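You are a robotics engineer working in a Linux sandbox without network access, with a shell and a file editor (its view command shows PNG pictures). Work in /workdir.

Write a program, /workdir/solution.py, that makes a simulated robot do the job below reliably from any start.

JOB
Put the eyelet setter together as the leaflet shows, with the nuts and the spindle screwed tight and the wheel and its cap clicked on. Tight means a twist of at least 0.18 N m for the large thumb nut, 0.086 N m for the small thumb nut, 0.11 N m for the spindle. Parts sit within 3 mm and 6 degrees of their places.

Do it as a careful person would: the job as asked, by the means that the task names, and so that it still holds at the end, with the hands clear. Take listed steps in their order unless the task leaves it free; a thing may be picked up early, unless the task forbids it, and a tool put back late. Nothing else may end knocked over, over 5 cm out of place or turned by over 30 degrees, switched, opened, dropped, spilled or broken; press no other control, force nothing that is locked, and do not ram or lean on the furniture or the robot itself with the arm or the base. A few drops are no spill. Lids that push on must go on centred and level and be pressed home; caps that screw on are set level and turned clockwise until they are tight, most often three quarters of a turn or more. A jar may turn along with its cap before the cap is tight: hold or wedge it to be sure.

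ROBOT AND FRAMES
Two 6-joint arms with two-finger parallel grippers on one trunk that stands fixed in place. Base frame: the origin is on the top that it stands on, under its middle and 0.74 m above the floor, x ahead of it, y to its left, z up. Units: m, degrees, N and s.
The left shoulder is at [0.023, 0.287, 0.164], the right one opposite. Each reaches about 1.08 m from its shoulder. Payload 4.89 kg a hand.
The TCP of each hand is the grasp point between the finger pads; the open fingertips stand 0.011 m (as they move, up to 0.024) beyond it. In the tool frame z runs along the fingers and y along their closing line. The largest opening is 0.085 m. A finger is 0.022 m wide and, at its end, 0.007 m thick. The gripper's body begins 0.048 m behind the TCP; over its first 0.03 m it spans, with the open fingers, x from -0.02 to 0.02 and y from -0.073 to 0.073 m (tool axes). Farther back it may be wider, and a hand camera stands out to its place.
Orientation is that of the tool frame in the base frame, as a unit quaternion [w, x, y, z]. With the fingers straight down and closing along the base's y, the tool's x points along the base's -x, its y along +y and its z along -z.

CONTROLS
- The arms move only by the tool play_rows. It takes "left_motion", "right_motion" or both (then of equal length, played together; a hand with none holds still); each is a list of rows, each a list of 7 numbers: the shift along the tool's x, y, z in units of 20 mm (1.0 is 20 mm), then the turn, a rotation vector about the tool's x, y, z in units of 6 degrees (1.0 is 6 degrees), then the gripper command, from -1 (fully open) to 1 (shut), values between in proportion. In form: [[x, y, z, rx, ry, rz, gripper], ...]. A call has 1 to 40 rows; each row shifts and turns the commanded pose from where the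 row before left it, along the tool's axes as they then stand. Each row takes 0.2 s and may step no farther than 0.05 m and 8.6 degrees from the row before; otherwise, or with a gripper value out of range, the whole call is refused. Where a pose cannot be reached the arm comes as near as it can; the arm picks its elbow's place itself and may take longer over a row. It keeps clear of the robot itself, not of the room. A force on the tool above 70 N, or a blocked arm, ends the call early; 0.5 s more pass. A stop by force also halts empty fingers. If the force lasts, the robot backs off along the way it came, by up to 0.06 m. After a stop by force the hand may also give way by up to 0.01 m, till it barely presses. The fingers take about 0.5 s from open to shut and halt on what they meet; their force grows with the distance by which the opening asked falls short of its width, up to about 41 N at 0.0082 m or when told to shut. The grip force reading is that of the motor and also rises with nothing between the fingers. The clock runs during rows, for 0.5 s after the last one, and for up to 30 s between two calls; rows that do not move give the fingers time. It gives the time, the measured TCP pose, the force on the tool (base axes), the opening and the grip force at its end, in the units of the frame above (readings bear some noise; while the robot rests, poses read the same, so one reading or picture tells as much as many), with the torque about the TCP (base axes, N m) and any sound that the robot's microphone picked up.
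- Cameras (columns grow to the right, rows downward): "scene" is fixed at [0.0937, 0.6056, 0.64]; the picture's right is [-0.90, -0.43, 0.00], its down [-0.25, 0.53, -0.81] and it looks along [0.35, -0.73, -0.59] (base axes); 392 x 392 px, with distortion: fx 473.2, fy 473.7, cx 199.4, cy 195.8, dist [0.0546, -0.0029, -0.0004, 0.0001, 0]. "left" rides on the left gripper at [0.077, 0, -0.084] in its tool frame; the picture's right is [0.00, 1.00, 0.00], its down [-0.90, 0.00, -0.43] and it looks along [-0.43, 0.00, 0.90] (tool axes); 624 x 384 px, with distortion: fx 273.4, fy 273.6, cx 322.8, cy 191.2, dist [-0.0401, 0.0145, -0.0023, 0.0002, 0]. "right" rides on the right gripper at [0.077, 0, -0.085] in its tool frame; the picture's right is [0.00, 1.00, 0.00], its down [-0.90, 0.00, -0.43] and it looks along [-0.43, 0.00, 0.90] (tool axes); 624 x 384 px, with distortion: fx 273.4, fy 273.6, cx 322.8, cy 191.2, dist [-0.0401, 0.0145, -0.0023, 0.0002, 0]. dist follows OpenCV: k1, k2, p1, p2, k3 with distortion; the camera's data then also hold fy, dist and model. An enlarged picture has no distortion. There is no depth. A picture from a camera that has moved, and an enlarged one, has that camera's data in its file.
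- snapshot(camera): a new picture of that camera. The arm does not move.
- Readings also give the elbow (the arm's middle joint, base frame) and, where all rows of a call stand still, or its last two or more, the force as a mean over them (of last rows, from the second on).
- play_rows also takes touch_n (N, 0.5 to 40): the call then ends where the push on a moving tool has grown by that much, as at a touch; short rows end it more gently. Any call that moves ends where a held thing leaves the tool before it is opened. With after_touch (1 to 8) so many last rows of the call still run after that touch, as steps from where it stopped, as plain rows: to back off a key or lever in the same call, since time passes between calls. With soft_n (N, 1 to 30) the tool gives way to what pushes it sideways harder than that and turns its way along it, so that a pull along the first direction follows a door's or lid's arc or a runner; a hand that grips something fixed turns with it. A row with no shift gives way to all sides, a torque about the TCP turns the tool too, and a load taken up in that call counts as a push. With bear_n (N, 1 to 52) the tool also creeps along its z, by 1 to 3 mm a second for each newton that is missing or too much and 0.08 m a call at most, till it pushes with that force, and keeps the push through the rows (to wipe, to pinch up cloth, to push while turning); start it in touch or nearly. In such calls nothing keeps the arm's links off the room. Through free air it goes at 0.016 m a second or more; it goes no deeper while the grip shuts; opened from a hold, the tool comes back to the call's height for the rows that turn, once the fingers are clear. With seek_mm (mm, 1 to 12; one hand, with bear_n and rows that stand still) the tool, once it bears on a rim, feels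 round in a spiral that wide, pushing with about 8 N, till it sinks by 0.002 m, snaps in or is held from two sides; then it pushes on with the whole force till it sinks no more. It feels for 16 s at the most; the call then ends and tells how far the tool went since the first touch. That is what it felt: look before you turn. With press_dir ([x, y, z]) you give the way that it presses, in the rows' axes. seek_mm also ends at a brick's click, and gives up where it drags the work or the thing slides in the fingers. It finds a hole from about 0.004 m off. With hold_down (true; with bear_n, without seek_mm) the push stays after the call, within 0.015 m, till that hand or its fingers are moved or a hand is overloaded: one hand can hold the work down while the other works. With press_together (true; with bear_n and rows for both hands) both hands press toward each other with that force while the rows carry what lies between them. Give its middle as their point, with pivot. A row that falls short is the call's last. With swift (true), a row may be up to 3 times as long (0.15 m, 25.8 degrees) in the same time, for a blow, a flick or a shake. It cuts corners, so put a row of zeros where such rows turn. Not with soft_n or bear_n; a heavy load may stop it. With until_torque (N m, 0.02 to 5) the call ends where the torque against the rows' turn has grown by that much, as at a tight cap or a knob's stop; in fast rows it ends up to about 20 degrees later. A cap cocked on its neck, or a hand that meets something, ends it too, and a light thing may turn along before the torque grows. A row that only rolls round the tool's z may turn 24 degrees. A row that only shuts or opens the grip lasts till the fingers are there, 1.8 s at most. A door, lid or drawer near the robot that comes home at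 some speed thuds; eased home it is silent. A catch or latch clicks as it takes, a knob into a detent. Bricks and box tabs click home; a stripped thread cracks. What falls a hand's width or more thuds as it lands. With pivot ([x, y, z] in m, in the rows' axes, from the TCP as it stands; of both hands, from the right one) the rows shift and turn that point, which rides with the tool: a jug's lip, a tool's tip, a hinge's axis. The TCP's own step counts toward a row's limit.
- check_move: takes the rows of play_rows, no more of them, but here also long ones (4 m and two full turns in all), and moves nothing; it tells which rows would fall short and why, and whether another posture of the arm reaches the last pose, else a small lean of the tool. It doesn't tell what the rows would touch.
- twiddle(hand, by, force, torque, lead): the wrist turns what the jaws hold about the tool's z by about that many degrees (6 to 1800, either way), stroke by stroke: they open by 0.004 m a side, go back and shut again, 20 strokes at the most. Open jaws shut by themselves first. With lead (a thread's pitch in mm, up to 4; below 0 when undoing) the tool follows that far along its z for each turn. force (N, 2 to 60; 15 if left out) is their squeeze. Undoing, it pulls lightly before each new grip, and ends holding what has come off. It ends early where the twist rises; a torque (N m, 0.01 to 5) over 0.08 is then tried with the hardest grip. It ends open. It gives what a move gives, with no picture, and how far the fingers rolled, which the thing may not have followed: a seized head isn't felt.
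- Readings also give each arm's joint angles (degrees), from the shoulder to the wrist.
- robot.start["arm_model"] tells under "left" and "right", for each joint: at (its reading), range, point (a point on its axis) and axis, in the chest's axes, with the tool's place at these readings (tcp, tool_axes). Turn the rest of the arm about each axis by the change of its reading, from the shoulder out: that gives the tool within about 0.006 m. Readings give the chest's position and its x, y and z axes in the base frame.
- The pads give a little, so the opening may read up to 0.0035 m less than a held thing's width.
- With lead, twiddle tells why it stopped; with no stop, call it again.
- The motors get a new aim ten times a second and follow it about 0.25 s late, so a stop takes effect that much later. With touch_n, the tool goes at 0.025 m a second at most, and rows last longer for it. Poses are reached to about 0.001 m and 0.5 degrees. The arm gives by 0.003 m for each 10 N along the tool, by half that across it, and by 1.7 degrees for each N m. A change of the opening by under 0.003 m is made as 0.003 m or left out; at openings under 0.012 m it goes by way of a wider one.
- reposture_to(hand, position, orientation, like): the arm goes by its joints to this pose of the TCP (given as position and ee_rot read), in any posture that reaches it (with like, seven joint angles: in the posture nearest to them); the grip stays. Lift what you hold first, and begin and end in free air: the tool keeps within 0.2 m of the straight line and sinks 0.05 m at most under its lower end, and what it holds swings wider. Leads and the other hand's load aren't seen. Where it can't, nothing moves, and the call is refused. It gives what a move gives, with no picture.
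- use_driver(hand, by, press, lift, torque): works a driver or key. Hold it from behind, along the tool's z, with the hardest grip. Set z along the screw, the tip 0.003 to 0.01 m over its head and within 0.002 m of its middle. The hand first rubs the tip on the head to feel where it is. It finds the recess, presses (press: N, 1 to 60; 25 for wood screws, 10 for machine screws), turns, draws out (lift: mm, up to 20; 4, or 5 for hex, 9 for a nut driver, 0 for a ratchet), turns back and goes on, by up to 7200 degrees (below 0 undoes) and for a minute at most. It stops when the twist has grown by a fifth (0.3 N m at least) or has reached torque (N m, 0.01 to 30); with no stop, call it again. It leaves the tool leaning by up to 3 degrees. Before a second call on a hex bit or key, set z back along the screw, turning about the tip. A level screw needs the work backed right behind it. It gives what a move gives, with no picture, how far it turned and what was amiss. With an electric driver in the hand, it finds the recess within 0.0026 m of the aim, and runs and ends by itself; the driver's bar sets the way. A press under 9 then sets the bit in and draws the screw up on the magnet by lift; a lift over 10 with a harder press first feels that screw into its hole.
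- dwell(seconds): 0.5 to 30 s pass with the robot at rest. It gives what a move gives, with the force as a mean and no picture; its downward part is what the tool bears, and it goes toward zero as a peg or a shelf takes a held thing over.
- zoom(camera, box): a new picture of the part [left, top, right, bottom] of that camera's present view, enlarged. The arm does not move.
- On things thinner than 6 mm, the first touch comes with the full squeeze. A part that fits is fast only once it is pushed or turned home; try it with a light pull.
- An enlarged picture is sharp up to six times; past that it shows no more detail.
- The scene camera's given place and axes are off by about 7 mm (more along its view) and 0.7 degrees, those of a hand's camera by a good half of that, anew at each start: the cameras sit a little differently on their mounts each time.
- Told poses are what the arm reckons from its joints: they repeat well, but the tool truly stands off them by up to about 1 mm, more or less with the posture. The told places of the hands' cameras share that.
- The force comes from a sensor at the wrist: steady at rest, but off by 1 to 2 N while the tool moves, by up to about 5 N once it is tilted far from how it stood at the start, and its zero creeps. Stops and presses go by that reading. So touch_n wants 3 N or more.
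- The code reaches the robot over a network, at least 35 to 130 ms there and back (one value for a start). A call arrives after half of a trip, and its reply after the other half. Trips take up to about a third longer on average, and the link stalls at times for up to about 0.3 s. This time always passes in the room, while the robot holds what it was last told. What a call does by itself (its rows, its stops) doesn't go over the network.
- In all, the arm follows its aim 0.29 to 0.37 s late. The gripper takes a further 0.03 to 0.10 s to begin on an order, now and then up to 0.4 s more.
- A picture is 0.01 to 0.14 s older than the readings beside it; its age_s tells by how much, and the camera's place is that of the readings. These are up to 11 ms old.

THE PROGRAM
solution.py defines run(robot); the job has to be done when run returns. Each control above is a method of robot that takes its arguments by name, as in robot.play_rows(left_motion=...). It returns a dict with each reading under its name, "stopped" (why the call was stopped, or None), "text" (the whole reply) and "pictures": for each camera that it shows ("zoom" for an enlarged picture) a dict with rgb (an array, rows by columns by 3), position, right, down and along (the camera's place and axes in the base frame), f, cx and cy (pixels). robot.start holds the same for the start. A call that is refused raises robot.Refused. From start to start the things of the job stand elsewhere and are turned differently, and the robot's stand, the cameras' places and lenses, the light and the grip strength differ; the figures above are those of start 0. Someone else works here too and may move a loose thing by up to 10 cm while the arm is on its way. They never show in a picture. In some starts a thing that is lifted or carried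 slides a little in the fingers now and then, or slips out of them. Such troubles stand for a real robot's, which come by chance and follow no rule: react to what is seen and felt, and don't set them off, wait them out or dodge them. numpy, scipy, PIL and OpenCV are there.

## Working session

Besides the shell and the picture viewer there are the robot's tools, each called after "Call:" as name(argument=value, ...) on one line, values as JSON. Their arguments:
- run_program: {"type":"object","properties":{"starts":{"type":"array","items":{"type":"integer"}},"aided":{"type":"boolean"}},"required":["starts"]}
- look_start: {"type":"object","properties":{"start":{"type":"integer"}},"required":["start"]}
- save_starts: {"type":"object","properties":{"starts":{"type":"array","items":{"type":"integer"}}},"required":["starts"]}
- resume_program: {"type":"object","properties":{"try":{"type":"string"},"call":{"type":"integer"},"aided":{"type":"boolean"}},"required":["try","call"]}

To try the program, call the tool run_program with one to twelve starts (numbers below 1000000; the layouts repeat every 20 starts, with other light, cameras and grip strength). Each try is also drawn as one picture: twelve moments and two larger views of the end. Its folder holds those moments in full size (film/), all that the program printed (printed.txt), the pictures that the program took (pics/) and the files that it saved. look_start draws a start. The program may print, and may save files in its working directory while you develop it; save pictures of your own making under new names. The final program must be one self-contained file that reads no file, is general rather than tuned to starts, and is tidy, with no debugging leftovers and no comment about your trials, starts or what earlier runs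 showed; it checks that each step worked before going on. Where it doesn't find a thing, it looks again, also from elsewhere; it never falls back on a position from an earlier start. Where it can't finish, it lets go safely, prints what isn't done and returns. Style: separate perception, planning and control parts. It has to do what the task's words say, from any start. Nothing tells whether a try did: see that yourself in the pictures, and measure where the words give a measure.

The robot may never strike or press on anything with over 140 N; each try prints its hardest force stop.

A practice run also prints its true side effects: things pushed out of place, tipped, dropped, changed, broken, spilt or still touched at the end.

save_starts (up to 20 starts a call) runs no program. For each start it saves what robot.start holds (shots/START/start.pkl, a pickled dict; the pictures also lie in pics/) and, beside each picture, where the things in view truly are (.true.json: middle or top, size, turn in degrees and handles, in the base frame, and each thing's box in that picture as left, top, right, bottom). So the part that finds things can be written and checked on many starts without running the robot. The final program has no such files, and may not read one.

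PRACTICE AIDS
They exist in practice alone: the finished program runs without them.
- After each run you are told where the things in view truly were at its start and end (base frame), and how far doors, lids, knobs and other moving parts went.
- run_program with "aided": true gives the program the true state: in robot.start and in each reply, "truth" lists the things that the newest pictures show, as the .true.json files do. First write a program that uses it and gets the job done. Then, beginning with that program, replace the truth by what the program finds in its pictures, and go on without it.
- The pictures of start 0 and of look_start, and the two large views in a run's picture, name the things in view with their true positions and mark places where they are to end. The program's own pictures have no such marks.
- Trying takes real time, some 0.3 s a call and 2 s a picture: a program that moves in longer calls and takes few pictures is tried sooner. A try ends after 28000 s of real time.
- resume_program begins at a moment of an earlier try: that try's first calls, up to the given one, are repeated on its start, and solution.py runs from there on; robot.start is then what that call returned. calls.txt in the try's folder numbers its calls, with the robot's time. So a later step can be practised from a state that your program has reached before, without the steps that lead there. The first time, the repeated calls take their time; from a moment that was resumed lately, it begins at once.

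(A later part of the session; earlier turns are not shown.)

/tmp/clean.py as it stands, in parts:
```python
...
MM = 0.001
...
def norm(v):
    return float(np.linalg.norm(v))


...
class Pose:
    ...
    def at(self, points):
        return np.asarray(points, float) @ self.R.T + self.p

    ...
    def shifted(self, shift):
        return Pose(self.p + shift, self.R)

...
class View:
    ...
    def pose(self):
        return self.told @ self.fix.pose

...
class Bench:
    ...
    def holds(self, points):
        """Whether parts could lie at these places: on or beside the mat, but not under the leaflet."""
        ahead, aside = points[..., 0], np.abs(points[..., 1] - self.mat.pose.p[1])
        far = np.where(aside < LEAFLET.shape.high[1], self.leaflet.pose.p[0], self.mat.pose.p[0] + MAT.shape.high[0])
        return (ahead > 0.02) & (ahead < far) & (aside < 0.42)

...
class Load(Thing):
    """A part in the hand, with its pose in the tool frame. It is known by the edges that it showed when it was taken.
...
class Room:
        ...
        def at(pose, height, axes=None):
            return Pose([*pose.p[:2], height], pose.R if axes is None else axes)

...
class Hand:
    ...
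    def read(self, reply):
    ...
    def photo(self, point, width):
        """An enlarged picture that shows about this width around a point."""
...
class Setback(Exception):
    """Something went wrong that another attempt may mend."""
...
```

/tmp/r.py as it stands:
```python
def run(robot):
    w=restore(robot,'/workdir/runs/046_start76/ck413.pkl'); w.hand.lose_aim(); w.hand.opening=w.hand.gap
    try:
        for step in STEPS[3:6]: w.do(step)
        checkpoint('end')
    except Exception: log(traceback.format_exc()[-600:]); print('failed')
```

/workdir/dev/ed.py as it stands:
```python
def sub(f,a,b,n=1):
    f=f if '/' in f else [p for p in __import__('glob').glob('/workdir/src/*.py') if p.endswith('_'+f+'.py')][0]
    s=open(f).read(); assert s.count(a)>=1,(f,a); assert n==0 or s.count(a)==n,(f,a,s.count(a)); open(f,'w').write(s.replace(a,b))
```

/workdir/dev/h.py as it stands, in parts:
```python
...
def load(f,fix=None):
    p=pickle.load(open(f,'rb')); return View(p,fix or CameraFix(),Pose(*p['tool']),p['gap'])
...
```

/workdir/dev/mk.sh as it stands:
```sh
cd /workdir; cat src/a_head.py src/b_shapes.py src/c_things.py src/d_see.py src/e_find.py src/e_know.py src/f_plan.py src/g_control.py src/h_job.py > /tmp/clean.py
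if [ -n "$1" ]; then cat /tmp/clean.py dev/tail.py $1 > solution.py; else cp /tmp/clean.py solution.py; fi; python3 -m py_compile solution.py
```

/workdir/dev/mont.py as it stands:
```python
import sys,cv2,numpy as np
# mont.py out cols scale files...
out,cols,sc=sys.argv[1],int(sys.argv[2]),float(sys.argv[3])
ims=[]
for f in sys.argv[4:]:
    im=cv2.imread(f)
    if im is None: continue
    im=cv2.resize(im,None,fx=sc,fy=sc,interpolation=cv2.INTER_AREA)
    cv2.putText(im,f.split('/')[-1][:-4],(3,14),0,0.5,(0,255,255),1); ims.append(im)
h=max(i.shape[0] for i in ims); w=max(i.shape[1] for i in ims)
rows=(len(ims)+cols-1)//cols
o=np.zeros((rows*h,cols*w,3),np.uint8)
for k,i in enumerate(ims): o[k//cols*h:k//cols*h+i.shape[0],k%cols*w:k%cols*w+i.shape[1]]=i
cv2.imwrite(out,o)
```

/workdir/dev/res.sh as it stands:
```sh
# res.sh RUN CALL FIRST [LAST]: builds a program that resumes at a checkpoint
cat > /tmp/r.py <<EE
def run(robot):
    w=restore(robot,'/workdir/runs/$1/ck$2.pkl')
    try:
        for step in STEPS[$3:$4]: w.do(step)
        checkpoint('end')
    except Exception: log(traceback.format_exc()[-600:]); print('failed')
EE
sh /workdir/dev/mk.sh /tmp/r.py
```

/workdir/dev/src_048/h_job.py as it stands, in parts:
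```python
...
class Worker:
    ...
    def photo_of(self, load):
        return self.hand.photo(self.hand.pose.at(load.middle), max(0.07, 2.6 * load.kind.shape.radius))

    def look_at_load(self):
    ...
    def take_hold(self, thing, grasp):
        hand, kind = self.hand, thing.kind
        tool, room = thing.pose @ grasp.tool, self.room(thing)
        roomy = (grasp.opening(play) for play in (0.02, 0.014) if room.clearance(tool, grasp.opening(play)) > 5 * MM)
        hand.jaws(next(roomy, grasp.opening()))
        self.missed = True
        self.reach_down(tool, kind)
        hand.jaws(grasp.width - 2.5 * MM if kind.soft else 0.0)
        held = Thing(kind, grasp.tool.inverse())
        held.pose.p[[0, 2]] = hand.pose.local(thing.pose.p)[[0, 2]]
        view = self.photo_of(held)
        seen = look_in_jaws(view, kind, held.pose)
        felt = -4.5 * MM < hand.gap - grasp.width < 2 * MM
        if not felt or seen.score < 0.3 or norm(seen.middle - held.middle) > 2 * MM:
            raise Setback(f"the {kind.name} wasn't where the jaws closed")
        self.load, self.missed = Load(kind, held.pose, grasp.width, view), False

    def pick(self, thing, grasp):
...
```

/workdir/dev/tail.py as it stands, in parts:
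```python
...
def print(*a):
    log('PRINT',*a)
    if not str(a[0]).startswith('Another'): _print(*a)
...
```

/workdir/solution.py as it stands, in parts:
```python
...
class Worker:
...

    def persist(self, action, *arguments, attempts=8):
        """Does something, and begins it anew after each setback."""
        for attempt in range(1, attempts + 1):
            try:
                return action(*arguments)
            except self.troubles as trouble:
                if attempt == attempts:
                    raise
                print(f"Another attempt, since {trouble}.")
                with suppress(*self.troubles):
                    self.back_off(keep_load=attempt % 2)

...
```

```bash
cd /workdir && grep -h -B4 -A7 "jaws.*off" runs/042_start74/log.txt | sed -n '/close spindle/,$p' | cut -c1-170 | head -40; for f in runs/04[0-8]_start*/log.txt; do grep -A3 "close spindle.* t[89]" $f | grep jaws | sed "s|^|${f:5:11} |" ; done | awk '{$2="";$3="";print}' | tr '\n' ';' | cut -c1-3500; cd runs/049_start92/pics;  python3 /workdir/dev/mont.py /workdir/pics/m1.png 4 0.56 257_zoom.png 265_zoom.png 271_zoom.png 288_zoom.png 296_zoom.png 302_zoom.png 307_zoom.png 355_zoom.png 367_zoom.png 375_zoom.png 380_zoom.png 395_zoom.png 401_zoom.png 422_zoom.png 428_zoom.png 449_zoom.png 455_zoom.png 476_zoom.png 480_zoom.png 488_zoom.png
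```

```text
[488 807]  close spindle 0.25 [ 448.3 -235.    22. ] t90.0 y-11 moved [-1.99  0.66 -0.  ]
[500 816] search: missing [] holders 3 new [('spindle', 0.64, 90)]
[500 816]  around ('[ 450.8 -223.4   22.5] t90.0 y-15', 0.64)
[506 828]   feel False r [  24.1 -277.4   26.7] aim[-0.1  0.2 -0. ] roll151 F[-0.5 -1.6 -0.6] T[ 0.18 -0.2   0.16] gap45.9/0.1
[508 830]  jaws 0.9 off [2.18 0.13 0.02]
[508 830] SETBACK the spindle wasn't where the jaws closed
[508 830] PRINT Another attempt, since the spindle wasn't where the jaws closed.
[514 837]  close spindle 0.72 [ 450.8 -223.9   22.5] t90.0 y-13 moved [ 0.04 -0.45  0.01]
[520 846]   feel False r [  24.5 -277.6   26.9] aim[-0.4 -0.  -0.2] roll150 F[-0.8 -1.2 -0.2] T[ 0.16 -0.19  0.12] gap45.5/0.0
[522 848]  jaws 0.89 off [1.97 0.16 0.02]
[523 850]  picked r [  24.6 -277.5   68.6] aim[-0.4 -0.1  0. ] roll151 F[-0.8 -1.2 -2.4] T[ 0.13 -0.28  0.11] gap25.7/47.5 lean 40.31
[523 850]  set_down [ 479.8 -145.8   14.8] t0.0 y13 holder
[526 853]  inhand 0.43
[529 862]   feel True r [  86.3 -208.4   53.8] aim[1.  0.9 0. ] roll-8 F[-0.7 -1.9 -1.1] T[ 0.22 -0.31  0.19] gap25.7/47.5
[535 868]  close spindle 0.85 [ 478.7 -145.3   14.8] t0.0 y13 moved [-1.19 -0.57  0.  ]
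[540 874]   feel False r [  99.  -205.1   60.4] aim[ 0.2 -0.1  0.1] roll-5 F[-0.1  0.2  0.4] T[-0.01  0.    0.  ] gap45.5/0.1
[542 875]  jaws 0.87 off [0.16 0.13 0.  ]
[543 877]  picked r [  98.9 -205.2  102.6] aim[ 0.2 -0.  -0.1] roll-5 F[-0.3 -0.3 -1.4] T[ 0.05 -0.05  0.  ] gap25.7/47.7 lean 0.11
[546 882]  setter 0.68 moved [-0.11 -0.36] -0.1
[548 884]  inhand 0.71
[550 890]   feel True r [-11.4   0.6 154.3] aim[-0.5 -0.6  0. ] roll164 F[1.3 2.6 0.7] T[-0.03 -0.02 -0.01] gap25.7/47.8
[552 896]   stroke True r [-11.5   0.6 152.6] aim[-0.4 -0.6  1.7] roll-166 F[ 3.9  1.8 -6.5] T[ 0.04 -0.02  0.03] gap25.7/20.1
[554 908]   stroke True r [-11.9  -0.2 150.7] aim[-0.2  0.1  2.1] roll-166 F[ 0.2  1.  -0.2] T[ 0.01 -0.01  0.03] gap26.1/23.1
[556 918]   stroke True r [-11.9  -0.  149.5] aim[-0.2 -0.1  1.7] roll-166 F[ 0.3  1.5 -0.2] T[ 0.02 -0.04  0.02] gap26.1/23.0
--
[584 983]  examine (array([-0.1, -0.2,  0. ]), 0.82)
[584 983] CHECKPOINT 13 hand wheel
[590 992]  close hand wheel 0.74 [461.3 338.4   8.8] t0.0 y0 moved [ 0.23  0.03 -0.01]
[595 999]   feel False l [ 84.7 278.5  22.1] aim[-0.3 -0.1  0.1] roll7 F[0.5 0.  0.9] T[-0.01  0.08  0.01] gap78.5/0.1
[597 1000]  jaws 0.8 off [ 0.27 -0.45 -0.  ]
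[598 1002]  picked l [ 84.  278.6  41.8] aim[ 0.3 -0.2  0.3] roll7 F[ 1.   0.3 -0.5] T[-0.06  0.14 -0.02] gap57.8/47.8 lean 0.26
[601 1006]  setter 0.7 moved [-0.06  0.09] 0.2
[603 1008]  inhand 0.77
[605 1013]   feel True l [-11.8  -0.  159.1] aim[-0.4 -0.3  0. ] roll4 F[ 2.   0.5 -0.9] T[-0.08  0.02  0.02] gap57.8/47.3
[606 1015]   nudge l [-11.9  -0.1 159. ] aim[-0.3 -0.2 -1.4] roll4 F[4.1 1.6 1.4] T[-0.09  0.05  0.01] gap57.8/47.5
[607 1016]   nudge l [-11.8  -0.1 157.5] aim[-0.4 -0.2 -1.4] roll4 F[4.2 1.2 1.8] T[-0.02  0.03  0.01] gap57.8/47.4
[608 1018]   nudge l [-11.9  -0.  156.1] aim[-0.3 -0.3 -1.5] roll4 F[4.3 1.4 1.6] T[-0.05  0.05  0.01] gap57.8/47.6
--
[639 1062]  examine (array([ 0.3, -0.1, -0. ]), 0.59)
[639 1062] CHECKPOINT 14 hub cap
040_start65   jaws 0.87 off [-0.29 -0.05 -0. ];040_start67   jaws 0.87 off [-0.67 0.69 0.01];040_start68   jaws 0.82 off [1.38 0.5 0.01];040_start69   jaws 0.8 off [ 0.18 0.53 -0.01];040_start69   jaws 0.78 off [-0.77 0.55 -0.02];042_start70   jaws 0.74 off [-0.39 -0.32 -0.01];042_start70   jaws 0.73 off [-0.21 -0.12 -0.02];042_start73   jaws 0.88 off [ 0.82 -0.37 -0. ];042_start74   jaws 0.89 off [1.97 0.16 0.02];042_start76   jaws 0.97 off [0.13 0.03 0. ];042_start77   jaws 0.87 off [-1.09 0.68 -0.01];042_start77   jaws 0.85 off [-0.65 0.75 -0.01];043_start81   jaws 0.78 off [-0.24 -0.44 -0.02];043_start82   jaws 0.72 off [-0.8 0.08 -0.02];043_start84   jaws 0.79 off [ 0.03 -1.1 -0.02];043_start86   jaws 0.91 off [ 0.16 -0.28 0.01];043_start87   jaws 0.82 off [-0.59 0.1 -0.01];043_start88   jaws 0.83 off [-0.03 -0.23 -0.02];043_start89   jaws 0.81 off [-0.47 0.21 -0.02];045_start65   jaws 0.9 off [ 0.34 -0.21 0. ];045_start65   jaws 0.82 off [-0.39 -0.29 -0.02];045_start65   jaws 0.85 off [ 0.58 -0.13 0.01];045_start67   jaws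 0.92 off [ 0.04 0.66 -0. ];045_start67   jaws 0.67 off [-0.26 0.68 -0.01];045_start67   jaws 0.9 off [-0.9 0.75 -0.01];045_start67   jaws 0.81 off [ 0.29 0.63 -0. ];045_start67   jaws 0.85 off [0.59 0.51 0.01];045_start68   jaws 0.84 off [-0.04 0.36 -0.01];045_start69   jaws 0.88 off [ 0.07 1.09 -0.02];045_start69   jaws 0.88 off [ 0.84 0.74 -0.01];045_start70   jaws 0.69 off [-1.19 -0.22 -0.02];045_start70   jaws 0.92 off [ 1.38 0.14 -0. ];045_start70   jaws 0.96 off [-0.09 -0.22 0.01];046_start64   jaws 0.67 off [-0.17 0.42 -0. ];046_start64   jaws 0.87 off [ 0.14 0.21 -0.02];046_start66   jaws 0.92 off [-0.45 0.53 -0.01];046_start66   jaws 0.85 off [0.57 0.56 0.01];046_start66   jaws 0.59 off [-0.5 0.52 -0. ];046_start67   jaws 0.84 off [ 0.25 0.65 -0. ];046_start67   jaws 0.9 off [-0.7 0.47 -0.01];046_start67   jaws 0.87 off [0.52 0.59 0.02];046_start72   jaws 0.95 off [-1.71 -0.5 -0.01];046_start72   jaws 0.83 off [-0.45 -0.3 -0.01];046_start73   jaws 0.7 off [-0.46 -0.2 -0.01];046_start73   jaws 0.87 off [-0.87 0.03 -0.02];046_start75   jaws 0.89 off [ 0.9 0.1 -0. ];046_start75   jaws 0.88 off [-0.34 -0.08 -0.01];
```

View /workdir/pics/m1.png

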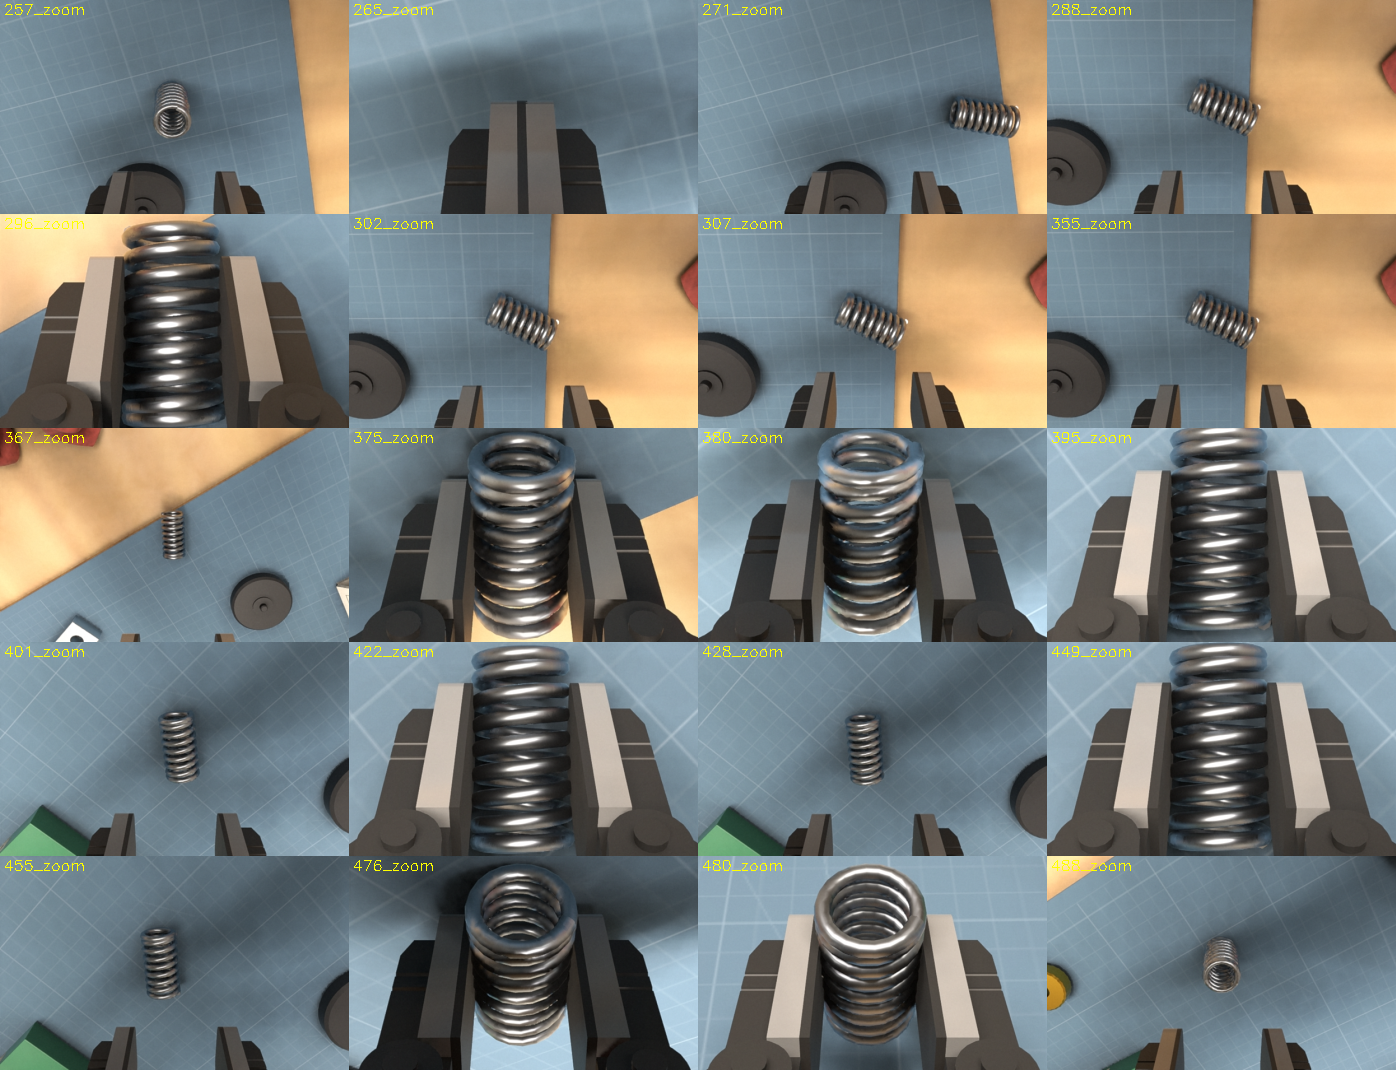

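```bash
cd /workdir && python3 - <<'E'
exec(open('/workdir/dev/ed.py').read())
sub('job','''        return self.hand.photo(self.hand.pose.at(load.middle), max(0.07, 2.6 * load.kind.shape.radius))
''','''        hold = load.kind.holds[0]
        width = max(0.07, 2.6 * load.kind.shape.radius, 2.3 * (hold.high - hold.low))
        return self.hand.photo(self.hand.pose.at(load.middle), width)
''')
sub('job','''        felt = -4.5 * MM < hand.gap - grasp.width < 2 * MM
        if not felt or seen.score < 0.3 or norm(seen.middle - held.middle) > 2 * MM:
            raise Setback(f"the {kind.name} wasn't where the jaws closed")
        self.load, self.missed = Load(kind, held.pose, grasp.width, view), False
''','''        felt, off = -4.5 * MM < hand.gap - grasp.width < 2 * MM, seen.middle - held.middle
        if not felt or seen.score < 0.3 or norm(off) > (3.5 if seen.score > 0.6 else 2.0) * MM:
            raise Setback(f"the {kind.name} wasn't where the jaws closed")
        beyond_doubt = off - np.clip(off, -1.5 * MM, 1.5 * MM)
        self.load, self.missed = Load(kind, held.pose.shifted(beyond_doubt), grasp.width, view), False
''')
E
grep -n "" runs/046_start74/log.txt | sed -n '/CHECKPOINT 4/,/CHECKPOINT 5/p' | cut -c1-150 | head -60; grep -n "def edge_match" -A32 src/e_find.py
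```

```text
82:[279 406] CHECKPOINT 4 return spring
83:[285 414]  close return spring 0.81 [ 477.6 -245.8    9. ] t0.2 y0 moved [ 1.47 -0.6  -0.01]
84:[290 421]   feel False r [  98.3 -305.3   54. ] aim[-0.9 -0.4 -0.1] roll-6 F[0.  0.  0.7] T[-0.01 -0.01  0.01] gap40.9/0.0
85:[292 422]  jaws 0.72 off [ 0.06 -0.32  0.01]
86:[293 424]  picked r [  97.7 -305.3   73.6] aim[-0.3 -0.3  0.3] roll-6 F[ 0.1 -0.5 -0.5] T[0.05 0.02 0.  ] gap20.8/47.9 lean 0.26
87:[296 427] CHAOS drop return spring [ 505.4 -203.1   47.3] t49.7 y-0
88:[298 430] SETBACK the return spring slipped from the fingers
89:[298 430] PRINT Another attempt, since the return spring slipped from the fingers.
90:[312 442] search: missing [] holders 3 new [('spring', 0.49, 88)]
91:[312 442]  around ('[ 492.3 -204.7   19.2] t89.7 y-179', 0.49)
92:[316 447]  close return spring 0.64 [ 492.3 -204.8   19.2] t89.7 y-179 moved [-0.03 -0.14  0.  ]
93:[322 456]   feel False r [  82.6 -264.5   27.4] aim[ 0.1 -0.2 -0.5] roll163 F[-1.  -1.7 -0.8] T[ 0.18 -0.27  0.16] gap29.0/0.0
94:[324 458]  jaws 0.0 off [-0.71  0.11 -0.  ]
95:[324 458] SETBACK the return spring wasn't where the jaws closed
96:[324 458] PRINT Another attempt, since the return spring wasn't where the jaws closed.
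97:[330 465]  close return spring 0.63 [ 492.2 -204.5   19.2] t89.7 y-179 moved [-0.02  0.49 -0.  ]
98:[342 474] search: missing [] holders 3 new [('spring', 0.54, 88)]
99:[342 474]  around ('[ 492.3 -204.9   19.5] t89.9 y180', 0.54)
100:[348 486]   feel False r [  83.4 -264.8   27.1] aim[-0.7  0.3 -0.2] roll162 F[-0.6 -1.5 -0.5] T[ 0.14 -0.2   0.15] gap30.4/0.1
101:[350 487]  jaws 0.0 off [0.19 0.2  0.  ]
102:[350 487] SETBACK the return spring wasn't where the jaws closed
103:[350 487] PRINT Another attempt, since the return spring wasn't where the jaws closed.
104:[356 494]  close return spring 0.62 [ 492.2 -205.6   19.5] t89.8 y179 moved [-0.08 -0.39  0.  ]
105:[368 503] search: missing [] holders 3 new [('spring', 0.51, 87)]
106:[368 503]  around ('[ 492.6 -205.3   19.7] t89.9 y174', 0.51)
107:[374 515]   feel False r [  84.  -264.4   27.4] aim[-1.  -0.2 -0.5] roll162 F[-0.9 -1.3 -0.8] T[ 0.15 -0.24  0.13] gap30.0/0.0
108:[376 516]  jaws 0.0 off [0.05 0.17 0.  ]
109:[376 516] SETBACK the return spring wasn't where the jaws closed
110:[376 516] PRINT Another attempt, since the return spring wasn't where the jaws closed.
111:[382 523]  close return spring 0.0 [ 492.  -201.8   19.7] t89.9 y174 moved [-0.59  3.32 -0.  ]
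112:[394 532] search: missing [] holders 3 new [('spring', 0.49, 86)]
113:[394 532]  around ('[ 494.7 -211.6   19.2] t89.8 y-163', 0.49)
114:[400 544]   feel False r [  85.7 -273.    27.3] aim[-0.6 -0.  -0.4] roll169 F[-0.8 -1.4 -0.7] T[ 0.16 -0.21  0.13] gap41.3/0.1
115:[402 546]  jaws 0.0 off [-2.21  0.13  0.  ]
116:[402 546] SETBACK the return spring wasn't where the jaws closed
117:[402 546] PRINT Another attempt, since the return spring wasn't where the jaws closed.
118:[408 553]  close return spring 0.54 [ 495.  -212.6   19.2] t89.8 y-163 moved [ 0.28 -0.95  0.  ]
119:[420 562] search: missing [] holders 3 new [('spring', 0.52, 86)]
120:[420 562]  around ('[ 451.8 -215.    19.4] t90.0 y123', 0.52)
121:[426 572]   feel False r [ 101.4 -275.1   26.8] aim[ 0.2 -0.   0.1] roll-7 F[1.5 0.8 1.8] T[-0.12  0.12  0.08] gap41.3/0.1
122:[428 574]  jaws 0.0 off [-1.48 -0.02  0.  ]
123:[428 574] SETBACK the return spring wasn't where the jaws closed
124:[428 574] PRINT Another attempt, since the return spring wasn't where the jaws closed.
125:[434 580]  close return spring 0.6 [ 453.3 -211.1   19.4] t90.0 y124 moved [ 1.45  3.67 -0.  ]
126:[446 588] search: missing [] holders 3 new [('spring', 0.52, 88)]
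127:[446 588]  around ('[ 491.8 -211.5   19.1] t89.8 y177', 0.52)
128:[452 600]   feel False r [  82.9 -270.8   27.2] aim[-0.7 -0.1 -0.3] roll163 F[-0.4 -1.6 -0.5] T[ 0.17 -0.16  0.16] gap30.0/0.1
129:[454 601]  jaws 0.68 off [-0.2   0.07 -0.  ]
130:[455 603]  picked r [  83.  -270.9   46.8] aim[-0.7 -0.   0.1] roll163 F[-0.9 -1.3 -1.9] T[ 0.15 -0.3   0.11] gap20.8/47.8 lean 40.13
131:[455 603]  set_down [ 318.7 -140.1    9. ] t0.0 y-1 mat
132:[458 607]  inhand 0.65
133:[459 612]   feel True r [ -77.8 -199.9   30.4] aim[-0.2  0.3  0. ] roll-51 F[-0.9 -2.  -0.8] T[ 0.18 -0.31  0.23] gap20.8/47.3
134:[465 618]  close return spring 0.65 [ 318.1 -140.2    9. ] t0.0 y-1 moved [-0.62 -0.17 -0.  ]
135:[470 625]   feel False r [ -61.  -200.1   53.5] aim[-0.8  0.1  0.4] roll3 F[-0.3  0.3  0.7] T[-0.03 -0.05  0.  ] gap40.3/0.1
136:[472 626]  jaws 0.71 off [ 0.36 -0.08  0.  ]
137:[473 628]  picked r [ -61.3 -200.1   73.7] aim[-0.4  0.1  0.1] roll3 F[-0.1 -0.1 -0.3] T[ 0.   -0.02 -0.01] gap20.8/47.3 lean 0.11
138:[476 631]  setter 0.68 moved [-0.35  0.17] -0.24
139:[478 632]  inhand 0.7
140:[481 645]   feel False r [-11.2 -47.3  77.5] aim[-0.4 -0.2  0.2] roll5 F[0.3 0.  0.2] T[-0.01  0.05  0.01] gap20.8/47.9
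141:[487 649]  setter 0.64 moved [-0.01 -0.33] -0.05
52:def edge_match(view, thing, others=()):
53-    """How much of a thing's outline a picture bears out, from 0 to 1; None if it shows too little of it."""
54-    points, tangents = view.outline(thing, others)
55-    if len(points) < 25:
56-        return None
57-    pixels, normals = view.normals(thing.pose.at(points), tangents @ thing.pose.R.T)
58-    slack = max(0.9, 0.35 * MM / view.pixel_size(thing.middle))
59-    offsets, clear = view.nearest_edges(pixels, normals, int(np.ceil(1.5 * slack)))
60-    return float((clear * np.exp(-0.5 * (offsets / slack) ** 2)).mean()) / thing.kind.crisp
61-
62-
63-def match(view, thing, others=()):
64-    """The same, lowered where the colour or the texture is wrong."""
65-    edges = edge_match(view, thing, others)
66-    if edges is None:
67-        return None
68-    eye = view.pose.p
69-    before = [other for other in others if norm(other.middle - eye) < norm(thing.middle - eye) and other.kind.colour]
70-    holes = [Thing(Kind("hole", Shape([hole])), thing.pose) for hole in thing.kind.shape.bores]
71-    face = view.cover([thing]) & ~view.cover([view.fingers, *holes, *before])
72-    if not face.any():
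73-        return edges
74-    if thing.kind is SPRING and 45 < thing.pose.tilt < 135:
75-        edges = (0.4 + 0.5 * edges) * coil_match(view, thing)
76-    return edges * min(1.0, view.colours[thing.kind.colour][face].mean() / 0.65)
77-
78-
79-def attitudes(kind, stage):
80-    """The ways in which a thing may lie. Stage 0: as it is laid out; 1: fallen over; 2: leaning on something."""
81-    step = min(15.0, 0.25 / kind.shape.radius)
82-    half_turn = not kind.round and kind is not FENCE
83-
84-    def around(rotation, step=step, whole=360):
```

```bash
cd /workdir; ls runs/042_start74/ck*; grep CHECKPOINT runs/042_start74/log.txt | tail -5; python3 - <<'E'
import pickle, numpy as np
from scipy.spatial.transform import Rotation as R
ck=pickle.load(open('runs/046_start74/ck279.pkl','rb')); v=pickle.load(open('runs/046_start74/v0316.pkl','rb'))['state']
print([ (t[0],np.round(t[1],3)) for t in v['bench']['loose']], v['step'], v['n'])
s=pickle.load(open('runs/046_start74/v0324.pkl','rb'))['state']
sp=[t for t in s['bench']['loose'] if t[0]=='return spring']; print(sp)
v['bench']['loose']+=sp
pickle.dump(dict(v,start=ck['start']),open('runs/046_start74/ck316.pkl','wb'))
E
sh dev/res.sh 046_start74 316 4 5
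```

```text
runs/042_start74/ck114.pkl
runs/042_start74/ck190.pkl
runs/042_start74/ck216.pkl
runs/042_start74/ck244.pkl
runs/042_start74/ck273.pkl
runs/042_start74/ck298.pkl
runs/042_start74/ck328.pkl
runs/042_start74/ck353.pkl
runs/042_start74/ck385.pkl
runs/042_start74/ck432.pkl
runs/042_start74/ck484.pkl
runs/042_start74/ck584.pkl
runs/042_start74/ck62.pkl
runs/042_start74/ck639.pkl
runs/042_start74/ck89.pkl
[385 567] CHECKPOINT 10 large thumb nut
[432 684] CHECKPOINT 11 large thumb nut
[484 802] CHECKPOINT 12 spindle
[584 983] CHECKPOINT 13 hand wheel
[639 1062] CHECKPOINT 14 hub cap
[('ram plate', array([0.285, 0.315, 0.009])), ('buffer', array([ 0.266, -0.006,  0.009])), ('buffer', array([ 0.5  , -0.031,  0.009])), ('top punch', array([ 0.462, -0.004,  0.009])), ('yoke', array([ 0.413, -0.126,  0.009])), ('large thumb nut', array([ 0.265, -0.075,  0.009])), ('large thumb nut', array([ 0.219, -0.046,  0.009])), ('spindle', array([ 0.45 , -0.234,  0.022])), ('hand wheel', array([0.461, 0.338, 0.009])), ('hub cap', array([ 0.316, -0.205,  0.009]))] 4 316
[('return spring', array([ 0.49226411, -0.20484162,  0.01923251]), array([[-4.61932885e-03,  5.08669322e-04, -9.99989201e-01],
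       [-1.13882221e-04, -9.99999864e-01, -5.08148681e-04],
       [-9.99989324e-01,  1.11533685e-04,  4.61938615e-03]]), 0.6421889893792876)]
```

Call:
resume_program(try="046_start74", call=316)

```text
start 74: the program ran to its end; ended at 507 s after 45 calls; force stops 0; side effects: none; picture: runs/050_start74/film.png
truly, at the start (base frame, m): lower die middle [0.48, 0.195, 0.037], turned -90.0 degrees; cloth fence middle [0.268, 0.083, 0.016], turned -24.0 degrees; return spring middle [0.351, 0.204, 0.029], turned 118.0 degrees; buffer middle [0.501, -0.03, 0.015], turned -166.0 degrees; return spring middle [0.478, -0.246, 0.029], turned 155.0 degrees; buffer middle [0.266, -0.005, 0.015], turned 126.0 degrees; ram plate middle [0.285, 0.315, 0.016], turned -91.0 degrees; top punch middle [0.463, -0.004, 0.028], turned 115.0 degrees; yoke middle [0.414, -0.126, 0.016], turned 107.0 degrees; large thumb nut middle [0.219, -0.046, 0.016], turned 60.0 degrees; large thumb nut middle [0.265, -0.075, 0.016], turned 90.0 degrees; small thumb nut middle [0.395, 0.376, 0.016], turned 143.0 degrees; spindle middle [0.423, -0.231, 0.022], turned -7.0 degrees; hand wheel middle [0.462, 0.339, 0.02], turned 66.0 degrees; hub cap middle [0.316, -0.205, 0.015], turned -78.0 degrees; leaflet middle [0.634, 0.06, 0.142], turned -90.0 degrees
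truly, at the end (base frame, m): lower die middle [0.368, 0.059, 0.031], turned 32.0 degrees; cloth fence middle [0.416, 0.06, 0.038], turned -90.0 degrees; return spring middle [0.368, 0.109, 0.051], turned 103.0 degrees; buffer middle [0.501, -0.03, 0.015], turned -166.0 degrees; return spring middle [0.368, 0.013, 0.051], turned -13.0 degrees; buffer middle [0.266, -0.005, 0.015], turned 126.0 degrees; ram plate middle [0.285, 0.315, 0.016], turned -91.0 degrees; top punch middle [0.463, -0.004, 0.028], turned 115.0 degrees; yoke middle [0.414, -0.126, 0.016], turned 107.0 degrees; large thumb nut middle [0.265, -0.075, 0.016], turned 90.0 degrees; small thumb nut middle [0.416, 0.04, 0.052], turned -156.0 degrees; spindle middle [0.424, -0.22, 0.022], turned 83.0 degrees; hand wheel middle [0.462, 0.339, 0.02], turned 66.0 degrees; hub cap middle [0.316, -0.205, 0.015], turned -78.0 degrees; setter base middle [0.38, 0.06, 0.071], turned -90.0 degrees; blue project board middle [0.47, 0.06, 0.019], turned -90.0 degrees
```

```bash
cd /workdir && cut -c1-170 runs/050_start74/log.txt | head -50
```

```text
[316 447] CHECKPOINT 4 return spring
[320 449]  close return spring 0.65 [ 492.4 -204.6   19.2] t89.7 y-178 moved [ 0.12  0.08 -0.  ]
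[326 458]   feel False r [  82.9 -264.5   26.4] aim[-0.1 -0.2  0.5] roll164 F[-0.4 -1.8 -0.8] T[ 0.18 -0.19  0.17] gap29.0/0.1
[328 460]  jaws 0.56 off [0.23 0.24 0.  ]
[329 461]  picked r [  82.8 -264.7   47.1] aim[-0.  -0.  -0.2] roll164 F[-0.6 -1.3 -1.5] T[ 0.15 -0.25  0.11] gap20.5/48.5 lean 40.39
[329 461]  set_down [ 318.7 -140.1    9. ] t0.0 y1 mat
[332 465]  inhand 0.61
[333 470]   feel True r [ -76.9 -200.2   30. ] aim[-0.3  0.3  0. ] roll-49 F[-0.6 -1.7 -0.5] T[ 0.18 -0.3   0.22] gap20.5/47.6
[339 476]  close return spring 0.7 [ 318.4 -140.4    9. ] t0.0 y1 moved [-0.37 -0.28 -0.01]
[344 482]   feel False r [ -61.6 -199.9   53.7] aim[ 0.1 -0.2  0.2] roll3 F[-0.1  0.1  0.6] T[-0.01  0.    0.02] gap41.3/0.2
[346 484]  jaws 0.66 off [-0.08 -0.12  0.  ]
[347 485]  picked r [ -61.4 -200.1   73.9] aim[-0.1  0.  -0. ] roll3 F[ 0.3 -0.2 -0.3] T[ 0.    0.04 -0.01] gap20.5/47.8 lean 0.23
[350 488]  setter 0.69 moved [-0.47  0.29] -0.26
[352 490]  inhand 0.73
[355 502]   feel False r [-11.9 -48.   77.8] aim[-0.   0.   0.1] roll5 F[-0.2  0.   0.3] T[-0.02 -0.01  0.  ] gap20.5/47.2
[361 507]  setter 0.65 moved [ 0.14 -0.27] -0.03
[361 507]  examine (array([-0.6,  0.4, -0. ]), 0.69)
[361 507] CHECKPOINT end
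```

```bash
cd /workdir && sh dev/res.sh 042_start74 484 12 13; ls runs/049_start93/pics/*.png | sed 's/.*\///;s/_zoom.png//' | tr '\n' ' ' | cut -c1-700
```

```text
000_left.png 000_right.png 000_scene.png 006 007 010 014 017 021 025 026 031 032 036 037 043 047 050 054 058 059 064 065 069 070 075 084 088 091 095 106 113 121 126 128 138 142 150 154 157 221 225 233 237 239 249 255 263 267 269 279 285 297 301 305 309 313 321 325 327 338 347 354 358 360 369 375 383 387 395 402 406 408 417 423 430 434 437 445 449 456 460 463 466 475 479 486 491 493 531 538 545 549 551 554 586 592 596 600 604 613 617 624 632 636 637 646 653 657 659 662 701 707 714 718 720 751 755 762 766 768 784 
```

Call:
resume_program(try="042_start74", call=484)

```text
start 74: the program ran to its end; ended at 965 s after 88 calls; force stops 0; side effects: none; picture: runs/051_start74/film.png
truly, at the start (base frame, m): lower die middle [0.48, 0.195, 0.037], turned -90.0 degrees; cloth fence middle [0.268, 0.083, 0.016], turned -24.0 degrees; return spring middle [0.351, 0.204, 0.029], turned 118.0 degrees; buffer middle [0.501, -0.03, 0.015], turned -166.0 degrees; return spring middle [0.478, -0.246, 0.029], turned 155.0 degrees; buffer middle [0.266, -0.005, 0.015], turned 126.0 degrees; ram plate middle [0.285, 0.315, 0.016], turned -91.0 degrees; top punch middle [0.463, -0.004, 0.028], turned 115.0 degrees; yoke middle [0.414, -0.126, 0.016], turned 107.0 degrees; large thumb nut middle [0.219, -0.046, 0.016], turned 60.0 degrees; large thumb nut middle [0.265, -0.075, 0.016], turned 90.0 degrees; small thumb nut middle [0.395, 0.376, 0.016], turned 143.0 degrees; spindle middle [0.423, -0.231, 0.022], turned -7.0 degrees; hand wheel middle [0.462, 0.339, 0.02], turned 66.0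 degrees; hub cap middle [0.316, -0.205, 0.015], turned -78.0 degrees; leaflet middle [0.634, 0.06, 0.142], turned -90.0 degrees
truly, at the end (base frame, m): lower die middle [0.367, 0.059, 0.031], turned -119.0 degrees; cloth fence middle [0.415, 0.06, 0.038], turned -90.0 degrees; return spring middle [0.366, 0.107, 0.051], turned 103.0 degrees; buffer middle [0.367, 0.012, 0.091], turned 133.0 degrees; return spring middle [0.367, 0.012, 0.051], turned -160.0 degrees; buffer middle [0.367, 0.108, 0.091], turned 140.0 degrees; ram plate middle [0.367, 0.06, 0.078], turned 90.0 degrees; top punch middle [0.367, 0.06, 0.078], turned 145.0 degrees; yoke middle [0.367, 0.059, 0.113], turned 90.0 degrees; large thumb nut middle [0.367, 0.012, 0.127], turned -154.0 degrees; large thumb nut middle [0.367, 0.108, 0.127], turned -86.0 degrees; small thumb nut middle [0.415, 0.04, 0.052], turned -158.0 degrees; spindle middle [0.367, 0.059, 0.126], turned 74.0 degrees; hand wheel middle [0.462, 0.339, 0.02], turned 66.0 degrees; hub cap middle [0.316, -0.205, 0.015], turned -78.0 degrees; setter base middle [0.379, 0.06, 0.071], turned -90.0 degrees
```

```bash
cd /workdir && cut -c1-170 runs/051_start74/log.txt | head -50
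```

```text
[484 802] CHECKPOINT 12 spindle
[488 807]  close spindle 0.25 [ 448.2 -234.9   22. ] t90.0 y-11 moved [-2.1   0.81 -0.  ]
[500 816] search: missing [] holders 3 new [('spindle', 0.6, 90)]
[500 816]  around ('[ 450.8 -223.4   22.2] t90.2 y-5', 0.6)
[506 828]   feel False r [  24.2 -277.1   26.3] aim[-0.  -0.1  0.3] roll151 F[-0.6 -1.5 -0.4] T[ 0.17 -0.18  0.16] gap45.9/0.0
[508 829]  jaws 0.91 off [2.31 0.09 0.02]
[509 831]  picked r [  23.9 -277.4   67.6] aim[0.2 0.2 0.9] roll151 F[-0.9 -1.8 -2.9] T[ 0.18 -0.32  0.16] gap25.7/47.6 lean 40.57
[509 831]  set_down [ 479.8 -145.8   14.8] t0.0 y13 holder
[512 834]  inhand 0.46
[515 842]   feel True r [  86.  -207.8   54.3] aim[ 1. -0.  0.] roll-8 F[-0.6 -1.6 -0.3] T[ 0.2  -0.24  0.15] gap25.7/48.2
[521 849]  close spindle 0.86 [ 478.  -145.    14.8] t0.0 y13 moved [-1.14  0.13  0.  ]
[526 855]   feel False r [  97.9 -204.6   60.5] aim[ 0.6 -0.3 -0. ] roll-5 F[ 0.1 -0.1  0.4] T[-0.01  0.    0.  ] gap45.5/0.1
[528 856]  jaws 0.83 off [-0.5   0.15  0.  ]
[529 858]  picked r [  98.1 -204.8  102.1] aim[ 0.4 -0.1  0.3] roll-5 F[-0.2 -0.3 -1.6] T[ 0.04 -0.02 -0.01] gap25.7/48.5 lean 0.23
[532 863]  setter 0.72 moved [-0.11 -0.23] -0.11
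[534 864]  inhand 0.73
[536 869]   feel True r [-12.4   0.2 166.3] aim[ 0.5 -0.2  0. ] roll164 F[-0.2 -0.1  0.9] T[-0.03 -0.03 -0.01] gap25.7/47.5
[537 869]  inhand 0.7
[539 872]   round True calls 2 r [-10.9  -0.3 164.8] aim[-0.   0.2 -0.1] roll164 F[ 1.2 -0.2 -0.1] T[ 0.02 -0.13 -0.01] gap25.7/47.5
[540 875]   feel True r [-10.7   0.5 154.6] aim[-0.2 -0.8  0. ] roll164 F[-0.5  3.4 -2.2] T[ 0.03 -0.06 -0.01] gap25.7/47.4
[542 881]   stroke True r [-11.1   0.8 153.2] aim[ 0.2 -1.   1.4] roll-167 F[ 0.   4.2 -5.9] T[-0.04 -0.11  0.  ] gap25.7/21.0
[544 891]   stroke True r [-12.   -0.4 151.7] aim[-0.1  0.3  1.2] roll-166 F[ 3.7 -0.1  0.1] T[-0.01 -0.01  0.02] gap25.7/22.7
[546 904]   stroke True r [-11.9  -0.5 150. ] aim[-0.2  0.4  1.3] roll-166 F[ 0.9  1.  -5.7] T[ 0.02  0.   -0.02] gap26.1/22.2
[548 915]   stroke True r [-12.2  -0.4 150.2] aim[ 0.1  0.3 -0.5] roll-166 F[3.5 1.8 0.3] T[ 0.04 -0.02  0.01] gap25.7/22.8
[550 924]   stroke True r [-12.2  -0.6 146.6] aim[0.1 0.5 1.5] roll-166 F[ 0.5 -2.4  0.2] T[-0.02  0.01  0.01] gap25.7/22.7
[552 934]   stroke True r [-12.1  -0.5 145.3] aim[-0.   0.4  1.2] roll-166 F[ 4.  -0.2  0.1] T[0.06 0.02 0.01] gap26.1/23.1
[554 943]   stroke False r [-11.9  -0.2 144.2] aim[0. 0. 0.] roll-6 F[-2.6 -2.4  0.5] T[-0.06  0.08 -0.1 ] gap26.1/23.7
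[566 960]   wound 0.45 by 20.0 r [-10.6   0.5 144. ] aim[-1.5 -0.6  0. ] roll145 F[ 0.8 -3.9  0.4] T[ 0.02 -0.02  0.45] gap25.7/48.2
[572 965]  setter 0.69 moved [-0.24  0.31] 0.21
[572 965]  examine (array([-0.1, -0.3,  0. ]), 0.78)
[572 965] CHECKPOINT end
```

```bash
cd /workdir/runs/049_start93/pics; python3 /workdir/dev/mont.py /workdir/pics/m1.png 3 0.72 279_zoom.png 285_zoom.png 297_zoom.png 301_zoom.png 305_zoom.png 309_zoom.png 313_zoom.png 321_zoom.png 327_zoom.png; sed -n '272,292p' ../calls.txt | tr '\n' ';'
```

```text
272 398.6 s play_rows;273 398.6 s zoom;274 400.0 s check_move;275 400.1 s check_move;276 403.5 s play_rows;277 403.6 s zoom;278 403.9 s check_move;279 405.0 s play_rows;280 405.1 s check_move;281 406.7 s play_rows;282 409.5 s play_rows;283 410.9 s play_rows;284 411.0 s zoom;285 412.4 s play_rows;286 412.6 s check_move;287 417.2 s play_rows;288 417.3 s zoom;289 418.7 s play_rows;290 418.8 s zoom;291 420.8 s play_rows;292 429.6 s play_rows;
```

View /workdir/pics/m1.png

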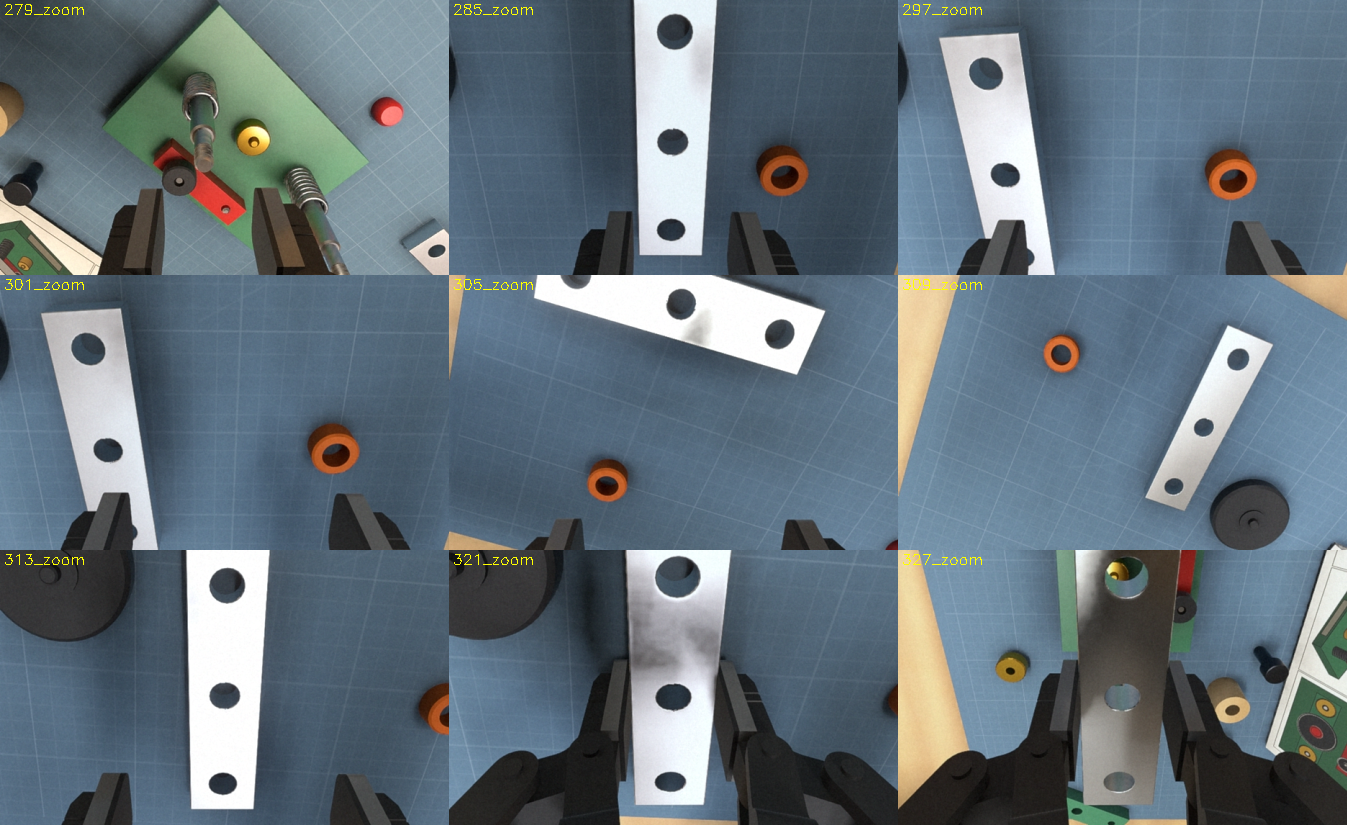

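```bash
cd /workdir && python3 - <<'E'
exec(open('/workdir/dev/ed.py').read())
sub('job','def persist(self, action, *arguments, attempts=8):','def persist(self, action, *arguments, attempts=12):')
E
sh dev/mk.sh && mkdir -p dev/src_052 && cp src/*.py dev/src_052/ && awk 'length>120' solution.py | wc -l; grep -c -E "pickle|CHAOS|LOG" solution.py; md5sum solution.py
```

```text
0
0
6231515a02ed4b0b135bed969a73fbe4  solution.py
```

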